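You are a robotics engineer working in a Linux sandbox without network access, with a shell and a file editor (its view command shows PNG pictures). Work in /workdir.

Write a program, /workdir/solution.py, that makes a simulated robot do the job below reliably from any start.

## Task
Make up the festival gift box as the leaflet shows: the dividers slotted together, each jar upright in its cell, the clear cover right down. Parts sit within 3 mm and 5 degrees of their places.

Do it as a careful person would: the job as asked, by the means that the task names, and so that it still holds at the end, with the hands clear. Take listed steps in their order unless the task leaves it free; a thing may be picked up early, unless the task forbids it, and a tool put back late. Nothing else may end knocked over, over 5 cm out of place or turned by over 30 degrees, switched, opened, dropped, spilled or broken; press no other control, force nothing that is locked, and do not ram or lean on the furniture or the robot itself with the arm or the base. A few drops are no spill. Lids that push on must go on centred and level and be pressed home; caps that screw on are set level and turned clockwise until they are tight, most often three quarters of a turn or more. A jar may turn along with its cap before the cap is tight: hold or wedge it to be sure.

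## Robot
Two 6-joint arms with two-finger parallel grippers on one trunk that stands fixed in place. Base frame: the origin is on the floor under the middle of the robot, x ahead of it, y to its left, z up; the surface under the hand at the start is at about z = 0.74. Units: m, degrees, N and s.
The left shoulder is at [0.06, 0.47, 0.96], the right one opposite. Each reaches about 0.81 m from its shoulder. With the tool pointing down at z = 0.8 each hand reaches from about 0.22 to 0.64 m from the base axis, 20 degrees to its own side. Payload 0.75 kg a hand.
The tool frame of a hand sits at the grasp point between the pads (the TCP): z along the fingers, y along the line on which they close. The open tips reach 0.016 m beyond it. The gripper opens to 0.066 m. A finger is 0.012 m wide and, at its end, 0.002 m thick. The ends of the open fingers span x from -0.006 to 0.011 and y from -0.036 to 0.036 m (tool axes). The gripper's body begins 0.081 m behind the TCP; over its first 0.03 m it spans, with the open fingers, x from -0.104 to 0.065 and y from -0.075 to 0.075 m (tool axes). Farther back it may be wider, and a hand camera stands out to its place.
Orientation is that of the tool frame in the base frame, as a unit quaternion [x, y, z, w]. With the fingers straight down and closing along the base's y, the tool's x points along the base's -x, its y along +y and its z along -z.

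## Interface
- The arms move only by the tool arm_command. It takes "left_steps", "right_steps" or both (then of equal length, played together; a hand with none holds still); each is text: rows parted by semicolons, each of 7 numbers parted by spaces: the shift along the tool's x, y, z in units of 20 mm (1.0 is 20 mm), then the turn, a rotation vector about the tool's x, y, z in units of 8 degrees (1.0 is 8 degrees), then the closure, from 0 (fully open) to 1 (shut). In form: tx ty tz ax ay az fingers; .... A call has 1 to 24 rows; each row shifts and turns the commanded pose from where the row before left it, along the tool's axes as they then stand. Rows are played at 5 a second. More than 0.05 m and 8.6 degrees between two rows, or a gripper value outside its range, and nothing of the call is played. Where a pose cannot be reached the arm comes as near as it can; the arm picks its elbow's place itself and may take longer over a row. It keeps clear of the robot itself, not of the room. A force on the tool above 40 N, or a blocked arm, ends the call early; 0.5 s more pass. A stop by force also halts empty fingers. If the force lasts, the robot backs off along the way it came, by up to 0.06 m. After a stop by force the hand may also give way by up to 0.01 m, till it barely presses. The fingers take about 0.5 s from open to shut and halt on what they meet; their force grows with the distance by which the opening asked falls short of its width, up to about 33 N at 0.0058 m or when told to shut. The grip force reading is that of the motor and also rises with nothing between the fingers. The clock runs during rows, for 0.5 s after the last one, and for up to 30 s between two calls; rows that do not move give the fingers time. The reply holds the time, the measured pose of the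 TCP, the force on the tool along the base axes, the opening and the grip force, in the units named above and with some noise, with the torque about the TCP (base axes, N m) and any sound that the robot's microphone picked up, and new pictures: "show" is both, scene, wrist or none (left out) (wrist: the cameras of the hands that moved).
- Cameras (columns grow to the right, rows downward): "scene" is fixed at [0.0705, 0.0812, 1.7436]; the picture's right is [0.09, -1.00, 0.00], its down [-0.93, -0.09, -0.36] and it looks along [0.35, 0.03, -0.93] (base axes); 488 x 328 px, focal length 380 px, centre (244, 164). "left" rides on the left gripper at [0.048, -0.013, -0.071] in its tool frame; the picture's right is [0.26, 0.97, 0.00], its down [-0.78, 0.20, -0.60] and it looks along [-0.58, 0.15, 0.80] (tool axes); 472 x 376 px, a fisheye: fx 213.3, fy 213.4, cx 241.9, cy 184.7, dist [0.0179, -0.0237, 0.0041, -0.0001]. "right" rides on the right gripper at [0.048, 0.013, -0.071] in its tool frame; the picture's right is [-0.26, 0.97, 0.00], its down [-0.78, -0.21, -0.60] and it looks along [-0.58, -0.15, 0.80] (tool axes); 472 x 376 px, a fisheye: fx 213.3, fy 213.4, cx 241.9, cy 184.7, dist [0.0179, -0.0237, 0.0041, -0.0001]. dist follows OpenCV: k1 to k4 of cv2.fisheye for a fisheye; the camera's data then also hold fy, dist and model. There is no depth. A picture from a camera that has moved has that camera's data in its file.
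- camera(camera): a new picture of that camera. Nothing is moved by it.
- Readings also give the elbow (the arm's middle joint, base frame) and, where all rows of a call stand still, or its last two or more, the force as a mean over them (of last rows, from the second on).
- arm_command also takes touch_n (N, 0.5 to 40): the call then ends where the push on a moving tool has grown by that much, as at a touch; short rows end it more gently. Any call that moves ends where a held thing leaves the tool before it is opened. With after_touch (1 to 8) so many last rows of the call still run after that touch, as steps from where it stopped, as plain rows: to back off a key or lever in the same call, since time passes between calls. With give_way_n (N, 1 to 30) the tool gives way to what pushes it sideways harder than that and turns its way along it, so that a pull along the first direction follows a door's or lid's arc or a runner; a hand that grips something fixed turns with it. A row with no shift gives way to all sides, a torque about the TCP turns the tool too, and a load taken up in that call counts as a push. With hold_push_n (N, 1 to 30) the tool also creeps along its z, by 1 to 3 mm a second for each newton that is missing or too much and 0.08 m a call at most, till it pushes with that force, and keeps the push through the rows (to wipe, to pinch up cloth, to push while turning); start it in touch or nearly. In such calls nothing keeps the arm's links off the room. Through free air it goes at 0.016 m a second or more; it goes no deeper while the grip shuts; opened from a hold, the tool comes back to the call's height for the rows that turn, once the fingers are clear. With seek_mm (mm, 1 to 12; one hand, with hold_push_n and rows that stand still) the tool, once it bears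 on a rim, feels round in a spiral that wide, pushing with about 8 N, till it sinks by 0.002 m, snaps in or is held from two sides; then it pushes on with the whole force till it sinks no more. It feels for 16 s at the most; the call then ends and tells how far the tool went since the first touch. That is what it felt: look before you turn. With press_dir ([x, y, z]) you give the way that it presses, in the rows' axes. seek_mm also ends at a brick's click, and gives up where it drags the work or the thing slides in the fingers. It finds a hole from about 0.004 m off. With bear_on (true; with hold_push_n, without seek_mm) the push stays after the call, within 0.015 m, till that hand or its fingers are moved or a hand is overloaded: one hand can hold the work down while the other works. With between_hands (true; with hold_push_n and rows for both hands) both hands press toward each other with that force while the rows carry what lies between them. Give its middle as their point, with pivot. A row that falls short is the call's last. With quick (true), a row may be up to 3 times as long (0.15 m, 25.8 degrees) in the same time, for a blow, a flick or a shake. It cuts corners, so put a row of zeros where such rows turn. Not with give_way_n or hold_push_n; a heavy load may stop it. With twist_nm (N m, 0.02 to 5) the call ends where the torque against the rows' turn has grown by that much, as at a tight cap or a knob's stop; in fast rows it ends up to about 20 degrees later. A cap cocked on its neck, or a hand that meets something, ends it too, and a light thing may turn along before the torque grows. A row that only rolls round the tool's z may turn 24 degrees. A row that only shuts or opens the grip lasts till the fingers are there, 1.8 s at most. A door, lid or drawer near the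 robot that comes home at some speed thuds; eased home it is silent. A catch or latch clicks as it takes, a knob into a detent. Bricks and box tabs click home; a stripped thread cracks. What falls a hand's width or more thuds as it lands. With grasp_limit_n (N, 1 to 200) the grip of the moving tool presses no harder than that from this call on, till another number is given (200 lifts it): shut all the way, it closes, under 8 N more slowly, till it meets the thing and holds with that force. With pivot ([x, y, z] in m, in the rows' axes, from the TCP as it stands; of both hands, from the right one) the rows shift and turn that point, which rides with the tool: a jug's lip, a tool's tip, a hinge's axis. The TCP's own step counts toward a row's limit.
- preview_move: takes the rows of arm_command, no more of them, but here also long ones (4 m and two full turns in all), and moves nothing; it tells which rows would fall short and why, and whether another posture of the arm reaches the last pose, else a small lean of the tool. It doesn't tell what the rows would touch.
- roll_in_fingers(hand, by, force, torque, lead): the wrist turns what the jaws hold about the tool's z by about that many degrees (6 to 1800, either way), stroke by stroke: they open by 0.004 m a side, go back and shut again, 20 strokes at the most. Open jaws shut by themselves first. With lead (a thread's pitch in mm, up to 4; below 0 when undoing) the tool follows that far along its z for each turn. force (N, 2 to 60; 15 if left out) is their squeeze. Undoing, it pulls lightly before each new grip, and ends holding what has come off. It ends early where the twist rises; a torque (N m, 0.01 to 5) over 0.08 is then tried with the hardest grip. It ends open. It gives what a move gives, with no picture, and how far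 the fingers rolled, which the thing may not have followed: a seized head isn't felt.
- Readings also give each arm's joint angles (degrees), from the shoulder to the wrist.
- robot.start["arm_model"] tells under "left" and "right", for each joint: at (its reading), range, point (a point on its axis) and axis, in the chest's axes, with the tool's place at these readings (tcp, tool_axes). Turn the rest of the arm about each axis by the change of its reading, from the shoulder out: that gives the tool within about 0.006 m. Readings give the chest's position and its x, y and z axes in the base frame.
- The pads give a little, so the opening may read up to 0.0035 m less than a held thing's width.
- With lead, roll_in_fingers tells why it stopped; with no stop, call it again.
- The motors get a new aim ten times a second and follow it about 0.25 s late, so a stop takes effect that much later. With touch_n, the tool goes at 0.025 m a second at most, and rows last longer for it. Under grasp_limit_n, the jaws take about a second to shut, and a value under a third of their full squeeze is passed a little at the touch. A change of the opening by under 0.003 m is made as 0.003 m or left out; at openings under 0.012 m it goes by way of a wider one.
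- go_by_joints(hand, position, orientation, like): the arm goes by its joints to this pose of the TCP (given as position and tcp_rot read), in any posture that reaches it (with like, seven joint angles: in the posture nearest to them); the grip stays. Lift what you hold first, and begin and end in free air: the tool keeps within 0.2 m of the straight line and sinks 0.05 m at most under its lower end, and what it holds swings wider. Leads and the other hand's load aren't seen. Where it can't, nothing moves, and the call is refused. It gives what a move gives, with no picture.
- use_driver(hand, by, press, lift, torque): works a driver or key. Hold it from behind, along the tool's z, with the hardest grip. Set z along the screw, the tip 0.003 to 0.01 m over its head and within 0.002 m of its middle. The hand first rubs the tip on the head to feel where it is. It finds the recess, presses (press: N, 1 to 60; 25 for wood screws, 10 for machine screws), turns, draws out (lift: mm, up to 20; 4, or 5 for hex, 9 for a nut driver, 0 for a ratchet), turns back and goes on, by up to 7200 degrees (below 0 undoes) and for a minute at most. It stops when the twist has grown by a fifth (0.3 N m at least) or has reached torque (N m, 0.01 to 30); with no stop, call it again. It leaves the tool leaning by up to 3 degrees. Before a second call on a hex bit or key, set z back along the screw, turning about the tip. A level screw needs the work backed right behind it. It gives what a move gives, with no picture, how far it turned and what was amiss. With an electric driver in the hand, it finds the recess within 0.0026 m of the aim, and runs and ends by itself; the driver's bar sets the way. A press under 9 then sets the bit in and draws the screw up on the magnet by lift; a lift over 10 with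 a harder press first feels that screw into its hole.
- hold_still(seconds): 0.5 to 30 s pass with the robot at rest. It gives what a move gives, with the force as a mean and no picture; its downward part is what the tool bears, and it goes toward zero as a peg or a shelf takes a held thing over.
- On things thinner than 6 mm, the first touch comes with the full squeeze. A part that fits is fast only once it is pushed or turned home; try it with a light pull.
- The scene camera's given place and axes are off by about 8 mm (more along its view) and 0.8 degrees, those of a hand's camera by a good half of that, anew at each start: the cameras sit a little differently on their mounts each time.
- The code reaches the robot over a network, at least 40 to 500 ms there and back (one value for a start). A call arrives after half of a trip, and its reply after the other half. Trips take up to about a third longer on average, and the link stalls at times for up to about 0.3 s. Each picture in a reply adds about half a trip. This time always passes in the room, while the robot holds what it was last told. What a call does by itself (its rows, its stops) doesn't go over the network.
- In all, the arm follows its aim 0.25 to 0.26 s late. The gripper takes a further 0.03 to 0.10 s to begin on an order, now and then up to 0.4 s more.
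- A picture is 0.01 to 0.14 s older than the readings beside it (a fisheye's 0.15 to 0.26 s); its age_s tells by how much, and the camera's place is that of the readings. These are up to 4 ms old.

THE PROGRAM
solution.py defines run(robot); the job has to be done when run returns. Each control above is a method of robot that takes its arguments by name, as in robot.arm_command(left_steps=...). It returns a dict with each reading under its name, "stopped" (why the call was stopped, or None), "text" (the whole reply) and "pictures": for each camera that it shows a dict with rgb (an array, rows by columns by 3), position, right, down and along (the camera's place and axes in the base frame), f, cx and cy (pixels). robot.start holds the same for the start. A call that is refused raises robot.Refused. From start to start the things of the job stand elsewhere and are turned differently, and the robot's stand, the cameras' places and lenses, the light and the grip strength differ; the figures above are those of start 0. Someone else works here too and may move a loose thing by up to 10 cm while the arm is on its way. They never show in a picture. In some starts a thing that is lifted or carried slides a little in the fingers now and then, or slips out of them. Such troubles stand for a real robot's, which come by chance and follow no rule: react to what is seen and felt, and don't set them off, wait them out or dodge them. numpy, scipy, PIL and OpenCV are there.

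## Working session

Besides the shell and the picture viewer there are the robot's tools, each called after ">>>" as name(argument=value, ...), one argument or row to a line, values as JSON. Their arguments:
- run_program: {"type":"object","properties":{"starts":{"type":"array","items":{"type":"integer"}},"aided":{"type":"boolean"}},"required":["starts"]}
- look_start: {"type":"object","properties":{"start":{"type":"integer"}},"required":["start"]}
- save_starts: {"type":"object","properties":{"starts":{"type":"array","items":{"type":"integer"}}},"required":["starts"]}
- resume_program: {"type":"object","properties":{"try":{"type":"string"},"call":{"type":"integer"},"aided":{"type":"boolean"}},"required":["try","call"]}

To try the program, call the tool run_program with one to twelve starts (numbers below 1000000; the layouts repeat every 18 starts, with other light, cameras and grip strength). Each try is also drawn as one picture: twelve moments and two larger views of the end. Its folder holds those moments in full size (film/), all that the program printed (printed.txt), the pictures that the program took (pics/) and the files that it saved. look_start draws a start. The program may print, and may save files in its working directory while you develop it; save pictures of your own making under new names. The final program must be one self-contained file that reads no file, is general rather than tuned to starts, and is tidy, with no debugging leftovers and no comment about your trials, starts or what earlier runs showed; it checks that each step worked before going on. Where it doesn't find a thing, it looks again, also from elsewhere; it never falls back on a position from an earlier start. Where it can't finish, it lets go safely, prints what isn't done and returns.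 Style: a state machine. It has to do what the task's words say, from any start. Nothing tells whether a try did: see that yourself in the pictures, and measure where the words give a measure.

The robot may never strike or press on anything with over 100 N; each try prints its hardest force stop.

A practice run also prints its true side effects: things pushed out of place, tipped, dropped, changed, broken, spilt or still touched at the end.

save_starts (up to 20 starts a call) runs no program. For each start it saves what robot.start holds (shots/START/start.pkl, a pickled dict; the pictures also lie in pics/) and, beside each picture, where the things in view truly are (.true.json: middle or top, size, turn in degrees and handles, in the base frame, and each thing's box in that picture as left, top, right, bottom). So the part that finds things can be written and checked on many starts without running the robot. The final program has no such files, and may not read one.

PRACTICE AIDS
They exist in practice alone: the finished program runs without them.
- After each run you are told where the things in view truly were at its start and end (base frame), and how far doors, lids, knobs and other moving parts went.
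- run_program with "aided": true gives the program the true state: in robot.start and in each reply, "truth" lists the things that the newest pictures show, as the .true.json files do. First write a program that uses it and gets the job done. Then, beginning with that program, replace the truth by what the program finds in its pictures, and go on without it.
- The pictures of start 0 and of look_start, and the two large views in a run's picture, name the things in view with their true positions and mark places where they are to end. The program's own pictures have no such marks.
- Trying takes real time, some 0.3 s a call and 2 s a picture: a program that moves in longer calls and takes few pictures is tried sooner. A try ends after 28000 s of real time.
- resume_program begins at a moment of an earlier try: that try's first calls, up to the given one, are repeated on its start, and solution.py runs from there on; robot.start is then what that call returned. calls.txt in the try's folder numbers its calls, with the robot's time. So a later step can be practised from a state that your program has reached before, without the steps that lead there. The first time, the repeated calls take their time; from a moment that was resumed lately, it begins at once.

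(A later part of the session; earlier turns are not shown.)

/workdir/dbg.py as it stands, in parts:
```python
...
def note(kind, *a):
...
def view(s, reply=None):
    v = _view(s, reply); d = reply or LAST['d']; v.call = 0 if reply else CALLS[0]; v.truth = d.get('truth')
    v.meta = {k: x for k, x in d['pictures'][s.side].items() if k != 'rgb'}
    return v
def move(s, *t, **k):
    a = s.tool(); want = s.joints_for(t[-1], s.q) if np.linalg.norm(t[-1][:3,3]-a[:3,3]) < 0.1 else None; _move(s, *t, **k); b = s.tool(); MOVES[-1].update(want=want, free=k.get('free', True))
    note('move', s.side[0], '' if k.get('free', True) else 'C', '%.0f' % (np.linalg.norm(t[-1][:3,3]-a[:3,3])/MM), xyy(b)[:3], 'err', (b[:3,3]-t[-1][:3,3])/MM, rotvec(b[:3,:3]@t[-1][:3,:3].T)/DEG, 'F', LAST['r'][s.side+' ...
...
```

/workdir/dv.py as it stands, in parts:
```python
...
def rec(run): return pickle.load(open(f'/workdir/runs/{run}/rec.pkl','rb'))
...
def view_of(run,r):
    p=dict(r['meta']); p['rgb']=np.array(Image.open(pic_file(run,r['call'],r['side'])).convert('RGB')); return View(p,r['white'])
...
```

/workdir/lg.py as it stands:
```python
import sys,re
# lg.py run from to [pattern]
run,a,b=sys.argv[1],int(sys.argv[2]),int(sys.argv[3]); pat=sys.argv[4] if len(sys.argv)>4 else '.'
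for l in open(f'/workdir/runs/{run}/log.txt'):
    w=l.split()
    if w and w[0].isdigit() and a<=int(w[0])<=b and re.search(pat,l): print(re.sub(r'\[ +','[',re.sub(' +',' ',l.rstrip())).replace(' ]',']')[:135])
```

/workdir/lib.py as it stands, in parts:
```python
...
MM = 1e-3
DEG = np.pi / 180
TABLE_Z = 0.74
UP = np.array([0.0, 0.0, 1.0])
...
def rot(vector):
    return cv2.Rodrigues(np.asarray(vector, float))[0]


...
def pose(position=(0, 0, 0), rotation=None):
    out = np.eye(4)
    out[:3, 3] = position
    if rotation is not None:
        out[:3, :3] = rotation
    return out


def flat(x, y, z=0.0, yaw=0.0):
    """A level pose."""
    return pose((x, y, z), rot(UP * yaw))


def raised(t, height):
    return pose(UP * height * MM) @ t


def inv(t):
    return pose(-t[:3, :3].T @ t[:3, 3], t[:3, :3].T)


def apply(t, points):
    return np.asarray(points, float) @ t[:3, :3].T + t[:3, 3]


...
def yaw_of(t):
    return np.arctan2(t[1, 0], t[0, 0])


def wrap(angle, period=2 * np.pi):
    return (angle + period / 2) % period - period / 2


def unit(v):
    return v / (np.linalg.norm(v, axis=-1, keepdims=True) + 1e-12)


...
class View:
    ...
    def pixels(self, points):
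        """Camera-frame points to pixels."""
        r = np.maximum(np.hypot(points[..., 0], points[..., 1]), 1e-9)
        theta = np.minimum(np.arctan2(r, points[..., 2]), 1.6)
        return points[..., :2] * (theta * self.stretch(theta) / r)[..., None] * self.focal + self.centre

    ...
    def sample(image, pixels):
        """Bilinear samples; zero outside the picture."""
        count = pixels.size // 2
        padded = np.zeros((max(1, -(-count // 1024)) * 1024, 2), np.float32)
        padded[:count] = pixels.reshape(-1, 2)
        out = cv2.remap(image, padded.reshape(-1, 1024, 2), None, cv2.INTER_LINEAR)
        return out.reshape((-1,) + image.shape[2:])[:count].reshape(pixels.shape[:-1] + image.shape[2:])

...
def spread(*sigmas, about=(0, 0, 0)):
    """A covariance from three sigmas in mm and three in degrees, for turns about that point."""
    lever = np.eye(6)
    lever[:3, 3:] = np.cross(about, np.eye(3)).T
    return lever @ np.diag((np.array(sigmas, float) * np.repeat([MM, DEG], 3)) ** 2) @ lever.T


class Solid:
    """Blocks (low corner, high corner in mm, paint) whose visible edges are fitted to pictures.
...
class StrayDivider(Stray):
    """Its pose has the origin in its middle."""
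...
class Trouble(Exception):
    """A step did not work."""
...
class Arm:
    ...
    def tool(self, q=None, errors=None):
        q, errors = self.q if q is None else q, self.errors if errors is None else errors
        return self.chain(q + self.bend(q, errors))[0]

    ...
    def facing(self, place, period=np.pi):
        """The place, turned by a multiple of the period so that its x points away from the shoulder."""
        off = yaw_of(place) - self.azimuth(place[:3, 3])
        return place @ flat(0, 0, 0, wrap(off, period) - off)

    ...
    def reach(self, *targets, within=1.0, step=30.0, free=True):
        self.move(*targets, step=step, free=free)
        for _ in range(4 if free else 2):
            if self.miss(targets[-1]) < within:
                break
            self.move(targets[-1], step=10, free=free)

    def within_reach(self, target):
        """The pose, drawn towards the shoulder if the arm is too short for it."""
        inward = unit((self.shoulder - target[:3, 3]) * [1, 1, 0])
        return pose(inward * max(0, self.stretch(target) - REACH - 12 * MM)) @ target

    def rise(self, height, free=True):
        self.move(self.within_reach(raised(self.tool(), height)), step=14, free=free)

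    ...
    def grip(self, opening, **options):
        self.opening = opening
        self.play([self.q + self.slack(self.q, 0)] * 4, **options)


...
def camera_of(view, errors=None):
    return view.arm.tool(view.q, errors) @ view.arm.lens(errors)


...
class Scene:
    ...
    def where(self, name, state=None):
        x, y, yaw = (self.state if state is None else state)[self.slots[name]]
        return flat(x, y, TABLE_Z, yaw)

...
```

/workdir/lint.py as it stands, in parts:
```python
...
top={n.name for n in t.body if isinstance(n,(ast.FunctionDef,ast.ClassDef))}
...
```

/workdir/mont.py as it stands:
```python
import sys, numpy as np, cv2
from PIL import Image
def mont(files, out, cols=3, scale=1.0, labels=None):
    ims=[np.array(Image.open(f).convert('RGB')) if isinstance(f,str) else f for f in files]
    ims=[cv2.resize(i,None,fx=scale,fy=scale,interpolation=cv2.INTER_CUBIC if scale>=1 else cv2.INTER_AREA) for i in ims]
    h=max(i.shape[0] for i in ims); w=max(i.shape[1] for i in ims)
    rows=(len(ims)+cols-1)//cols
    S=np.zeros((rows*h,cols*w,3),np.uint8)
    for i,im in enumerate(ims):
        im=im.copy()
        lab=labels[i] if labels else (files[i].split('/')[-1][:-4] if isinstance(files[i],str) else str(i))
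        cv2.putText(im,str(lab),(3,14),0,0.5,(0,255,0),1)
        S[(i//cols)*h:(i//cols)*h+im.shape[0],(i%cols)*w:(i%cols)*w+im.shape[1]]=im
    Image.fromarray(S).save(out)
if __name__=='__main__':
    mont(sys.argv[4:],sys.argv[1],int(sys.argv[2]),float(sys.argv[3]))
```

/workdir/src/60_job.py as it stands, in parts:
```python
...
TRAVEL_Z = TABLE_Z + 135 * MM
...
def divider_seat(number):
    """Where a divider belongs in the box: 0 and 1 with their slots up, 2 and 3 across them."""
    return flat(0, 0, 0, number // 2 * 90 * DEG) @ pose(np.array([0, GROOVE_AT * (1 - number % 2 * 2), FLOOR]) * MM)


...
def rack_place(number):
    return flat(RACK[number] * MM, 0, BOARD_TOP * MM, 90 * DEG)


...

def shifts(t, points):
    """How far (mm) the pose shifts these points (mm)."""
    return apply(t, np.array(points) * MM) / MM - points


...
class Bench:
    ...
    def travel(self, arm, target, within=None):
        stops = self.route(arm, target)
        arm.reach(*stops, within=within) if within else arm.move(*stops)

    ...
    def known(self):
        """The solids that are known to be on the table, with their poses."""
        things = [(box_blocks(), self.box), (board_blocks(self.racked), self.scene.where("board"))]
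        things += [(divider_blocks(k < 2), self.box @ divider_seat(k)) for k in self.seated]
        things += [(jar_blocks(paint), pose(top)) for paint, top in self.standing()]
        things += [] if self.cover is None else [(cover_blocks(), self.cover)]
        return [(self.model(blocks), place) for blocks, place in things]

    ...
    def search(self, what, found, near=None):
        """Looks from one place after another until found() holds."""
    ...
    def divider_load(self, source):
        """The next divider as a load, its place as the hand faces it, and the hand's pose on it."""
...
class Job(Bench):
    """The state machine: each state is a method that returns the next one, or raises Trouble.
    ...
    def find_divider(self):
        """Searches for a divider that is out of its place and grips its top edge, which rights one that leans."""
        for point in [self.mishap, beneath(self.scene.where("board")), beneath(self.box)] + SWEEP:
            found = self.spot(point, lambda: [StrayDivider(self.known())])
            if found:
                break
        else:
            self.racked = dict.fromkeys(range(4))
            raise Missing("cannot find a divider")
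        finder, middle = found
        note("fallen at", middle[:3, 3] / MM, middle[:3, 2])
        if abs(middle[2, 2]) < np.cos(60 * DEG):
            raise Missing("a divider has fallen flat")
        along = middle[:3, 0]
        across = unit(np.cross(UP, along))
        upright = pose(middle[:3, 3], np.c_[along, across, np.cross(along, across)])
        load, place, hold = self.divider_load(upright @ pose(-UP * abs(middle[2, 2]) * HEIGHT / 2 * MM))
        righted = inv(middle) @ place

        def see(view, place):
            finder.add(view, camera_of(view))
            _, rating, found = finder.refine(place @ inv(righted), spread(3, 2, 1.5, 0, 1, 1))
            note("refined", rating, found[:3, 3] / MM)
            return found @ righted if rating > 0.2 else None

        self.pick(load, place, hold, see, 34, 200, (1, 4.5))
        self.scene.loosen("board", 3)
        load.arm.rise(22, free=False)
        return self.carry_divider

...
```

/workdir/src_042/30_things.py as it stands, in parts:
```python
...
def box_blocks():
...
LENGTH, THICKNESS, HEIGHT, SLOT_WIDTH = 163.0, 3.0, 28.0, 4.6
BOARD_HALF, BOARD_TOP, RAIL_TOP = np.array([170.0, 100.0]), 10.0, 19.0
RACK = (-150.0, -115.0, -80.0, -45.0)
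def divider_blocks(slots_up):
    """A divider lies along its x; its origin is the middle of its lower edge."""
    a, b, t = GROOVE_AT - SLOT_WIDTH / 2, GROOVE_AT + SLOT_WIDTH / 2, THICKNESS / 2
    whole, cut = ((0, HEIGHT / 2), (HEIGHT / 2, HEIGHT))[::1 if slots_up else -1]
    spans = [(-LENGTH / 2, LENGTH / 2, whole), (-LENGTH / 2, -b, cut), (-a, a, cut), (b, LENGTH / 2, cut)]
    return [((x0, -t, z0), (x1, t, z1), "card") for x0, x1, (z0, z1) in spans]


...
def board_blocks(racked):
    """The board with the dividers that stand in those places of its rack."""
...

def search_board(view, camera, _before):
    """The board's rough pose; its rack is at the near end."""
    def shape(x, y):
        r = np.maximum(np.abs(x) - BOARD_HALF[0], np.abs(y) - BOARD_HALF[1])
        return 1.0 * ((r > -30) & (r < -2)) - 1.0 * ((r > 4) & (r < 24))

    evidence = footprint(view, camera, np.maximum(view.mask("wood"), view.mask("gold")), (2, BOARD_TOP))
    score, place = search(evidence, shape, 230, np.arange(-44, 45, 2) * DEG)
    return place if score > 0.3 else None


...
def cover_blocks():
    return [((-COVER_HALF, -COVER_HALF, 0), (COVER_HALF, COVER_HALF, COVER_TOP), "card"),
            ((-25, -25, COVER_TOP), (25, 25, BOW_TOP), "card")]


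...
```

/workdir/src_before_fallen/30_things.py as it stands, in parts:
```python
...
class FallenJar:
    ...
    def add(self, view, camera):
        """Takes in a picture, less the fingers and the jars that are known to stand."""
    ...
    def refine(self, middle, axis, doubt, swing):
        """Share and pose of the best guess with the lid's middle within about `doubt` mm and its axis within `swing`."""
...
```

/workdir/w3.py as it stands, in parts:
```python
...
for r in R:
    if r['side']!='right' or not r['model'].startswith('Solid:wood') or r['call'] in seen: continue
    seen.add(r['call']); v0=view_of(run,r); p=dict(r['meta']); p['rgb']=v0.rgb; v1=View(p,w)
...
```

View /workdir/v/a.png

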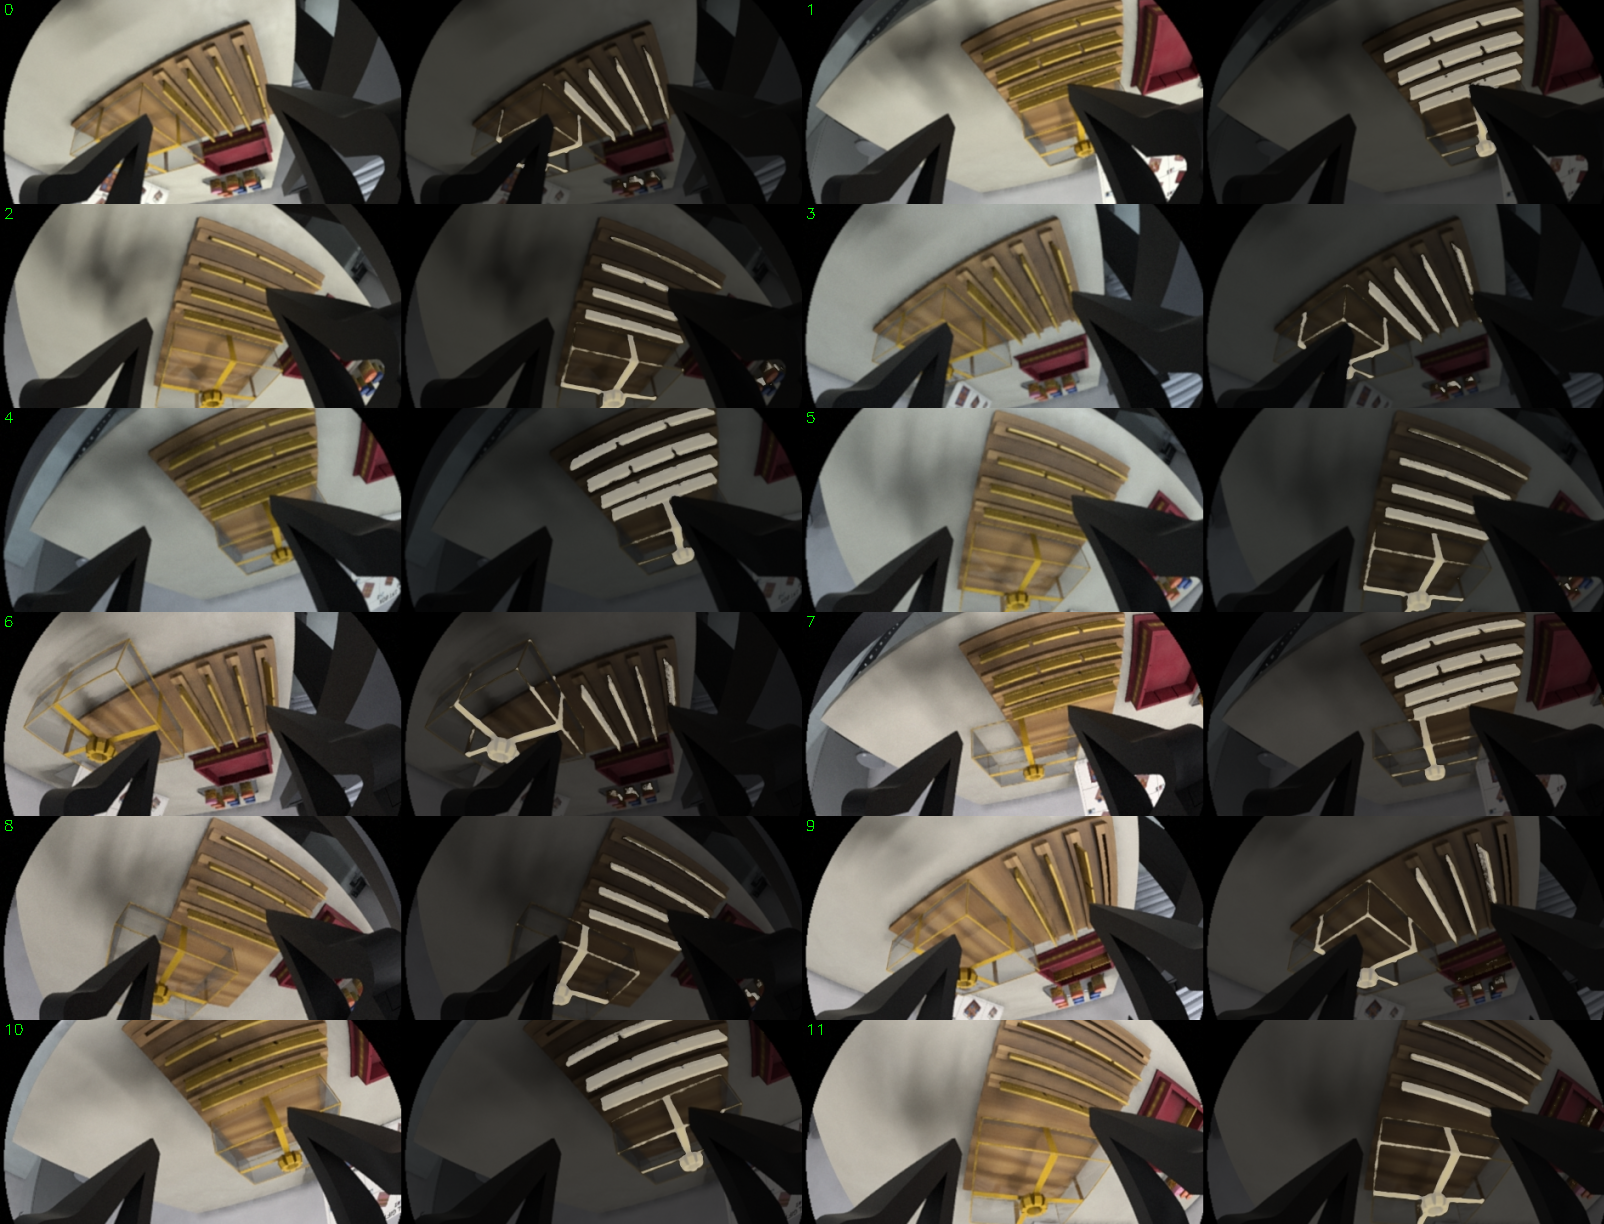

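```bash
cd /workdir && cat > c5.py <<'E'
from dv import *
ims=[]
for r in ('044_start0','044_start9'):
    R=[e for e in rec(r) if e['model']=='Solid:wood' and e['share']>0.5]
    R=sorted(R[-40:],key=lambda e:np.linalg.norm(inv(e['pose'])[:3,3]-[-0.1,0,0.12]))[:2]
    for e in R:
        v=view_of(r,e); x,y=np.meshgrid(np.arange(-175,-15,0.25),np.arange(-110,110,0.25),indexing='ij')
        px=v.pixels(apply(e['pose'],np.stack([x,y,0*x+19],-1)*MM)); im=np.clip(v.sample(v.rgb,px)*1.4,0,255).astype(np.uint8).copy()
        for k in range(-170,-15,10): cv2.line(im,(430,(k+175)*4),(450,(k+175)*4),(255,0,0),1); cv2.putText(im,str(k),(452,(k+175)*4+4),0,0.4,(255,0,0),1)
        for k in range(-100,101,10): cv2.line(im,((k+110)*4,300),((k+110)*4,315),(0,0,255),1)
        ims.append(im); print(r,e['call'],inv(e['pose'])[:3,3]/MM)
mont(ims,'v/a.png',2,0.9)
E
python3 c5.py
```

```text
044_start0 180 [ -91.01 -102.78  120.11]
044_start0 110 [-124.9  -100.53  120.07]
044_start9 188 [ -90.46 -101.43  125.08]
044_start9 190 [ -93.05 -102.48   98.63]
```

View /workdir/v/a.png

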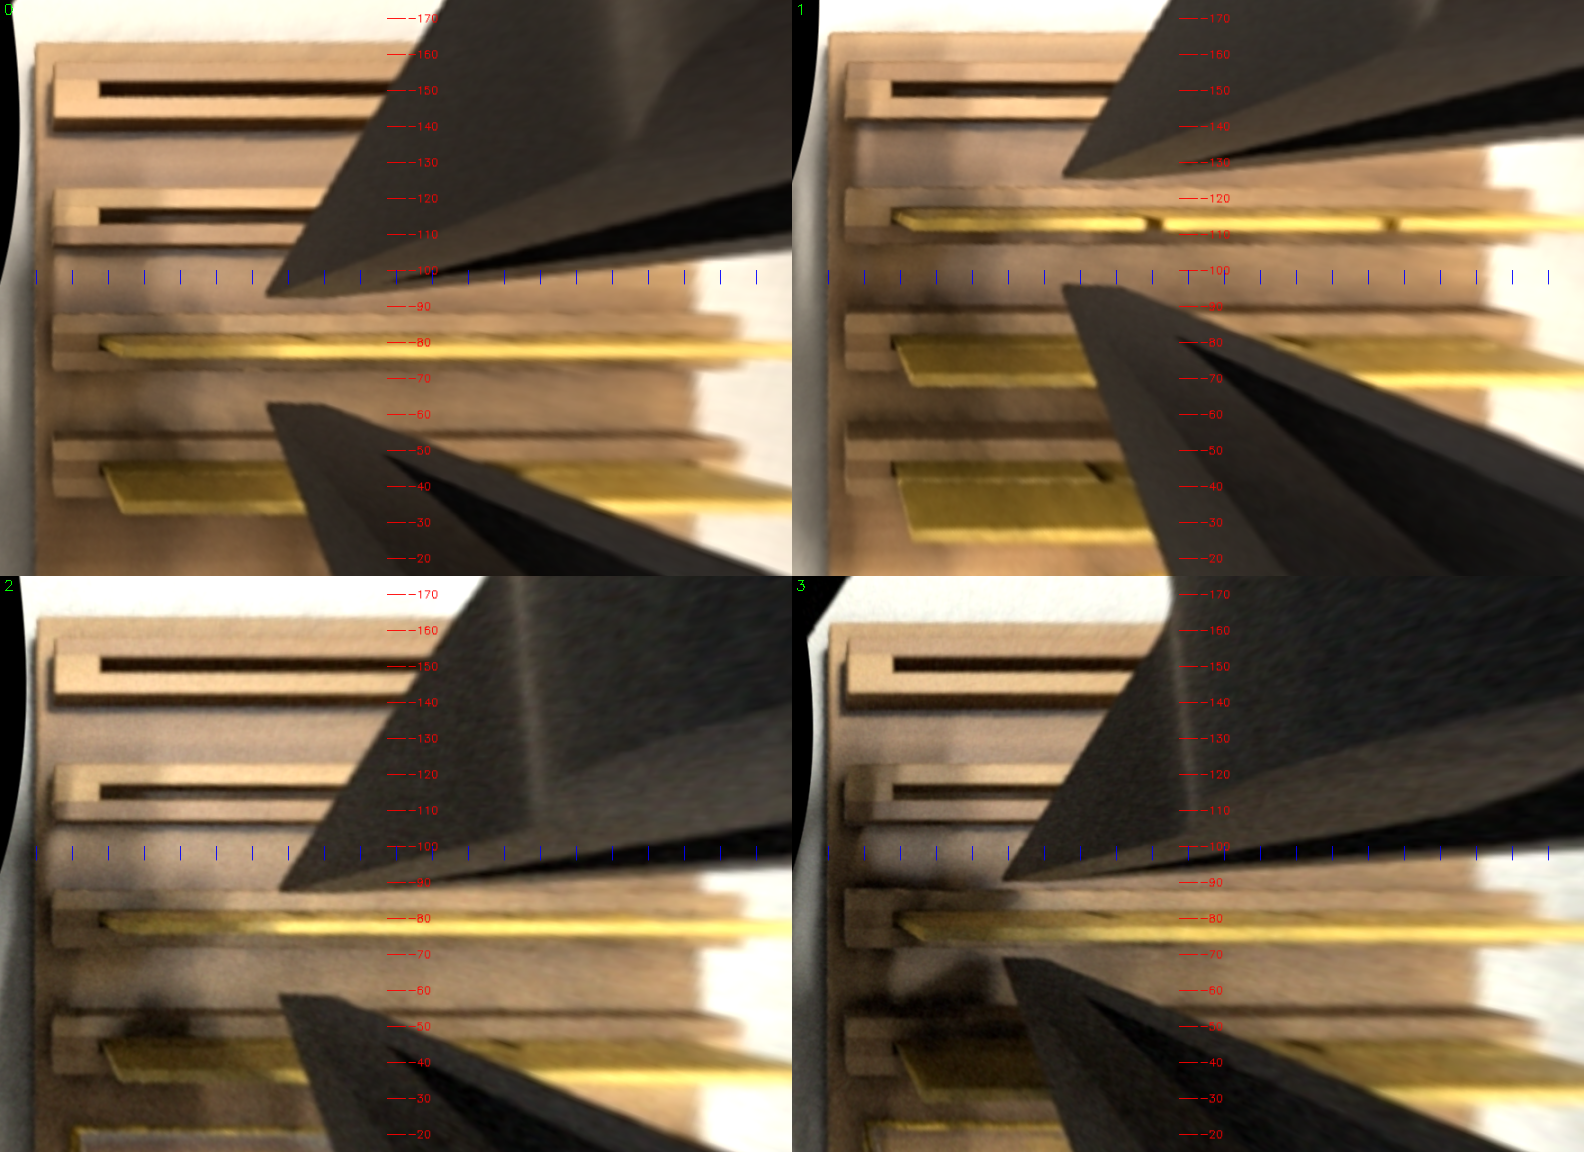

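```bash
cd /workdir && python3 - <<'E'
p='src/30_things.py'; s=open(p).read()
a='''def search_board(view, camera, _before):'''
b='''def rail_blocks():
    return [((x + side * 2.2, -95, BOARD_TOP), (x + side * 7.7, 95, RAIL_TOP), "wood") for x in RACK for side in (1, -1)]


def search_board(view, camera, _before):'''
assert s.count(a)==1; open(p,'w').write(s.replace(a,b))
p='src/60_job.py'; s=open(p).read()
a='''(board_blocks(self.racked), self.scene.where("board"))]
        things += [(divider_blocks'''
b='''(board_blocks(self.racked) + rail_blocks(), self.scene.where("board"))]
        things += [(divider_blocks'''
assert s.count(a)==1; open(p,'w').write(s.replace(a,b))
E
python3 build.py; cat > c6.py <<'E'
from dv import *
import re,sys,pickle,os
def cases():
    out=[]
    for st in range(12):
        r=f'044_start{st}'; L=open(f'runs/{r}/log.txt').read().splitlines(); R=rec(r)
        calls=[int(l.split()[0]) for l in open(f'runs/{r}/calls.txt') if 'camera' in l]
        n=None
        for l in L:
            w=l.split()
            if len(w)>3 and w[2]=='DDROP': n=int(w[3])
            if len(w)>3 and w[2]=='fallen' and w[3]=='gold' and n is not None:
                last=int(w[0]); cs=[c for c in calls if c<=last][-3:]
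                es=[[e for e in R if e['call']==c] for c in cs]
                if not all(es): n=None; continue
                es=[e[-1] for e in es]
                def lastpose(name,least):
                    e=[e for e in R if e['call']<=last and e['model'].startswith(name) and e['share']>least]
                    return e[-1]['camera']@e[-1]['pose'] if e else None
                board=lastpose('Solid:wood',0.4); board=flat(*board[:2,3],TABLE_Z,yaw_of(board))
                T={tuple(t['centre']):t for e in es for t in e['truth'] if 'card' in t['name']}
                tb=[t for e in es for t in e['truth'] if 'board' in t['name']]
                shift=np.r_[board[:2,3]-tb[0]['centre'][:2],0] if tb else np.zeros(3)
                want=apply(board,rack_place(n)[:3,3]); t=min(T.values(),key=lambda t:np.linalg.norm((np.array(t['centre'])+shift-want)[:2]*[1,0.3]))
                out.append(dict(r=r,n=n,es=es,board=board,box=lastpose('Packed',0.4),cover=lastpose('Cover',0.5),true=np.array(t['centre'])+shift,tilt=min(t['tilt'],180-t['tilt']),live=w[4])); n=None
    return out
if __name__=='__main__':
  for c in cases():
    line=f"{c['r'][9:]:2s} n{c['n']} tilt {c['tilt']:2d} live {c['live']:5s}"
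    views=[view_of(c['r'],e) for e in c['es']]
    for rails in ([],rail_blocks()):
        things=[(Solid(box_blocks()),c['box']),(Solid(board_blocks(range(c['n']+1,4))+rails),c['board']),(Solid(cover_blocks()),c['cover'])]+[(Solid(divider_blocks(k<2)),c['box']@flat(0,0,0,wrap(-yaw_of(c['box']),90*DEG)+yaw_of(c['box'])*0-0)@divider_seat(k)) for k in range(c['n'])]
        f=StrayDivider(things)
        for v,e in zip(views,c['es']): f.add(v,e['camera'])
        rating,p=f.search([]); d=inv(flat(*c['true'],yaw_of(p)))@p
        line+=f" | {rating:5.2f} err {np.round(d[:3,3]/MM).astype(int)} roll {np.arccos(abs(p[2,2]))/DEG:3.0f}"
    print(line,flush=True)
E
python3 c6.py
```

```text
0  n0 tilt  3 live 0.64  |  0.64 err [4 0 1] roll   3 |  0.76 err [4 0 0] roll   5
0  n1 tilt  9 live 0.66  |  0.65 err [3 1 3] roll  11 |  0.70 err [3 1 2] roll  10
0  n2 tilt  5 live 0.82  |  0.82 err [ 0 -1  0] roll   4 |  0.83 err [ 0 -1  0] roll   6
0  n3 tilt  9 live 0.84  |  0.84 err [ 1 -2  0] roll   7 |  0.88 err [ 2 -1 -1] roll  15
1  n0 tilt 63 live 0.63  |  0.64 err [-2 -1  1] roll  60 |  0.64 err [-2 -1  1] roll  60
2  n0 tilt 80 live 0.83  |  0.83 err [0 3 2] roll   1 |  0.82 err [0 3 3] roll   3
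3  n0 tilt  4 live 0.43  |  0.44 err [ 7 -1  4] roll  10 |  0.59 err [ 5 -1  3] roll   7
4  n0 tilt  3 live 0.75  |  0.74 err [ 2 -1  0] roll   4 |  0.82 err [ 2 -1 -1] roll   6
4  n1 tilt 63 live 0.92  |  0.92 err [ 0 -1  2] roll  71 |  0.92 err [ 0 -1  2] roll  72
5  n0 tilt  8 live 0.79  |  0.79 err [ 0 -3  2] roll   4 |  0.88 err [ 1 -1  1] roll  13
5  n1 tilt  8 live 0.58  |  0.59 err [-1  1  5] roll  17 |  0.71 err [-1  1  3] roll  12
6  n0 tilt  8 live 0.25  |  0.26 err [-3 -2  0] roll   6 |  0.53 err [-3 -2  0] roll   4
7  n0 tilt  8 live 0.38  |  0.35 err [ 4 -2 -3] roll   4 |  0.69 err [ 3 -1 -3] roll   2
8  n0 tilt  9 live 0.49  |  0.49 err [2 1 4] roll   9 |  0.57 err [ 3 -1  0] roll   5
8  n1 tilt  1 live 0.84  |  0.84 err [ 0 -1  1] roll   2 |  0.85 err [ 0 -2  0] roll   2
8  n2 tilt  9 live 0.87  |  0.87 err [0 0 2] roll   5 |  0.91 err [1 1 1] roll  12
8  n3 tilt  2 live 0.83  |  0.82 err [0 1 6] roll   4 |  0.89 err [1 1 2] roll   4
9  n0 tilt  5 live 0.86  |  0.86 err [1 0 5] roll   2 |  0.87 err [0 1 4] roll   4
9  n1 tilt  8 live 0.88  |  0.87 err [-1 -1  3] roll   1 |  0.87 err [-1  0  3] roll   8
9  n2 tilt  8 live 0.81  |  0.79 err [1 1 6] roll  18 |  0.78 err [2 1 5] roll  17
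9  n3 tilt  0 live 0.84  |  0.84 err [ 0 -1  3] roll   8 |  0.84 err [0 0 2] roll   0
10 n0 tilt  0 live 0.51  |  0.47 err [ 3 -1  3] roll   6 |  0.67 err [ 2 -1 -1] roll   4
10 n1 tilt  9 live 0.58  |  0.58 err [2 1 5] roll  10 |  0.63 err [3 1 3] roll   9
10 n2 tilt  6 live 0.84  |  0.83 err [ 1 -1  4] roll   1 |  0.89 err [1 0 2] roll   9
10 n3 tilt  7 live 0.83  |  0.84 err [ 2 -3 -2] roll   2 |  0.87 err [0 0 0] roll  14
11 n0 tilt  0 live 0.61  |  0.62 err [  0  69 -23] roll  87 |  0.62 err [  0  69 -23] roll  87
```

```bash
cd /workdir; python3 lg.py 044_start9 212 216 'refined|move|TROUBLE|fallen'; python3 lg.py 044_start9 271 300 'refined|TROUBLE|fallen|grip'; python3 lg.py 044_start5 132 149 'refined|TROUBLE|fallen|edge|state'; grep -h refined runs/044*/log.txt | awk '{print $4}' | sort -n | tr '\n' ' '
```

```text
212 444 fallen gold 0.81 [413.73 -221.01 769.56] [-0.31 -0.07 0.95]
212 444 fallen at [413.73 -221.01 769.56] [-0.31 -0.07 0.95]
213 455 move r 62 [419.8 -270.9 854.8] err [-2.4 -0.02 -0.06] [0.13 0.25 0.38] F [-4.7, -1.7, -1.4]
214 455 refined 0.32 [415.14 -220.87 767.34]
215 458 move r 45 [424.1 -269.4 809.8] err [0.44 1.38 -0.56] [0.03 -0.02 -0.05] F [2.3, 0.5, -0.6]
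216 458 refined 0.16 [415.32 -219.76 766.39]
216 458 TROUBLE a thing is not where it was
271 560 fallen gold 0.8 [413.54 -220.93 769.] [-0.3 -0.05 0.95]
271 560 fallen at [413.54 -220.93 769.] [-0.3 -0.05 0.95]
273 571 refined 0.38 [415.23 -220.56 766.18]
275 574 refined 0.25 [415.44 -220.39 765.71]
278 579 refined 0.36 [416.18 -221.27 760.69]
278 579 TROUBLE a thing is not where it was
289 608 fallen gold 0.81 [413.3 -219.97 769.31] [-0.32 -0.06 0.95]
289 608 fallen at [413.3 -219.97 769.31] [-0.32 -0.06 0.95]
291 619 refined 0.37 [415.22 -218.77 766.38]
293 622 refined 0.2 [413.26 -205.19 765.16]
295 625 refined 0.23 [413.7 -203.63 759.99]
296 628 grip 1.8
132 250 fallen gold 0.58 [360.94 -202.42 768.09] [-0.29 -0. 0.96]
132 250 fallen at [360.94 -202.42 768.09] [-0.29 -0. 0.96]
134 258 refined 0.23 [362.25 -202.52 766.4]
136 261 refined 0.13 [362.6 -199.84 759.44]
136 261 TROUBLE a thing is not where it was
136 261 state recover
140 270 state pull_box
140 270 state next_part
140 270 state fetch_divider
142 275 edge 0.87318397 0.04
142 275 TROUBLE a thing is not where it was
142 275 state recover
146 282 state pull_box
146 282 state next_part
146 282 state fetch_divider
148 288 edge 0.9866886 0.04
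148 288 TROUBLE a thing is not where it was
148 288 state recover
0.13 0.16 0.2 0.23 0.23 0.25 0.32 0.36 0.37 0.38 0.45 0.51 0.52 0.52 0.53 0.56 0.56 0.56 0.57 0.59 0.62 0.65 0.69 0.7 0.7 0.7 0.72 0.73 0.75 0.77 0.77 0.77 0.79 0.8 0.81 0.81 0.82 0.82 0.82 0.82 0.84 0.84 0.84 0.85 0.85 0.85 0.85 0.85 0.85 0.86 0.86 0.86 0.86 0.86 0.87 0.87 0.87 0.88 0.88 0.88 0.89 0.89 0.9 0.9 0.9 0.9 0.91 
```

```bash
cd /workdir && python3 - <<'E'
p='src/60_job.py'; s=open(p).read()
def rep(a,b):
    global s
    assert s.count(a)==1,(s.count(a),a)
    s=s.replace(a,b)
rep('''        along = middle[:3, 0]
        across = unit(np.cross(UP, along))
        upright = pose(middle[:3, 3], np.c_[along, across, np.cross(along, across)])
        load, place, hold = self.divider_load(upright @ pose(-UP * abs(middle[2, 2]) * HEIGHT / 2 * MM))
        righted = inv(middle) @ place

        def see(view, place):
            finder.add(view, camera_of(view))
            _, rating, found = finder.refine(place @ inv(righted), spread(3, 2, 1.5, 0, 1, 1))
            note("refined", rating, found[:3, 3] / MM)
            return found @ righted if rating > 0.2 else None
''','''        load, place, hold = self.divider_load(righted(middle))

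        def see(view, _):
            nonlocal middle
            finder.add(view, camera_of(view))
            _, rating, middle = finder.refine(middle, spread(3, 2, 1.5, 6, 1, 1))
            note("refined", rating, middle[:3, 3] / MM, middle[:3, 2])
            return load.arm.facing(righted(middle)) if rating > 0.2 else None
''')
rep('''def shifts(t, points):''','''def righted(middle):
    """The pose that a leaning divider, with that pose of its middle, takes between upright fingers."""
    along = middle[:3, 0]
    across = unit(np.cross(UP, along))
    upright = pose(middle[:3, 3], np.c_[along, across, np.cross(along, across)])
    return upright @ pose(-UP * abs(middle[2, 2]) * HEIGHT / 2 * MM)


def shifts(t, points):''')
open(p,'w').write(s)
p='src/30_things.py'; s=open(p).read()
rep('''    return [((x + side * 2.2, -95, BOARD_TOP), (x + side * 7.7, 95, RAIL_TOP), "wood") for x in RACK for side in (1, -1)]
''','''    return [((x + side * 2.2, -95, BOARD_TOP), (x + side * 7.7, 95, RAIL_TOP), "wood")
            for x in RACK for side in (1, -1)]
''')
open(p,'w').write(s)
E
cat > test_ddrop4.py <<'E'
DONE = set()
_carry, _find = Job.carry_divider, Job.find_divider
def carry_divider(s):
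    load = s.load; arm = load.arm; n = load.number
    if n in DONE: return _carry(s)
    DONE.add(n)
    rng = np.random.RandomState(int(abs(s.start['left_ft_force'][0] * 1000 + s.box[0, 3] * 1e5)) + n)
    if n % 2:
        share = rng.uniform(8, 14); board = s.scene.where('board')
        d = board @ flat((-171.5 - share) * MM, 0, 0.5 * MM, 90 * DEG) @ pose(rotation=rot([14 * DEG, 0, 0]))
        if (d[:3, 0] @ (arm.tool() @ load.held)[:3, 0]) < 0: d = d @ flat(0, 0, 0, np.pi)
        t = d @ inv(load.held)
        s.travel(arm, raised(t, 25), 1.5); arm.reach(t, within=1.0, step=8, free=False); arm.grip(24); arm.rise(40); arm.opening = 6
    else:
        share = rng.uniform(0.15, 0.9)
        a = arm.tool(); top = arm.within_reach(raised(a, (TRAVEL_Z - a[2, 3]) / MM + load.lift))
        arm.move(arm.within_reach(pose(a[:3, 3] + share * (top[:3, 3] - a[:3, 3]), a[:3, :3]))); arm.grip(6); arm.robot.hold_still(seconds=1.0)
    v = arm.view()
    note('DDROP', n, round(share, 2), [(t['centre'], t['yaw'], t['tilt']) for t in v.truth if 'card' in t['name'] and t['tilt'] % 180 > 1])
    arm.grip(0); raise Trouble('test drop')
def find_divider(s):
    try: return _find(s)
    except Missing as e:
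        note('TROUBLE', str(e)); print(e); return None
Job.carry_divider, Job.find_divider = carry_divider, find_divider
Job.fetch_jar = lambda s: None
Job.undone = lambda s: [] if len(s.seated) == 4 else ["dividers"]
E
python3 build.py dbg.py test_ddrop4.py && python3 lint.py
```

```text
unused local search_board _before
unused local masks view
undefined []
```

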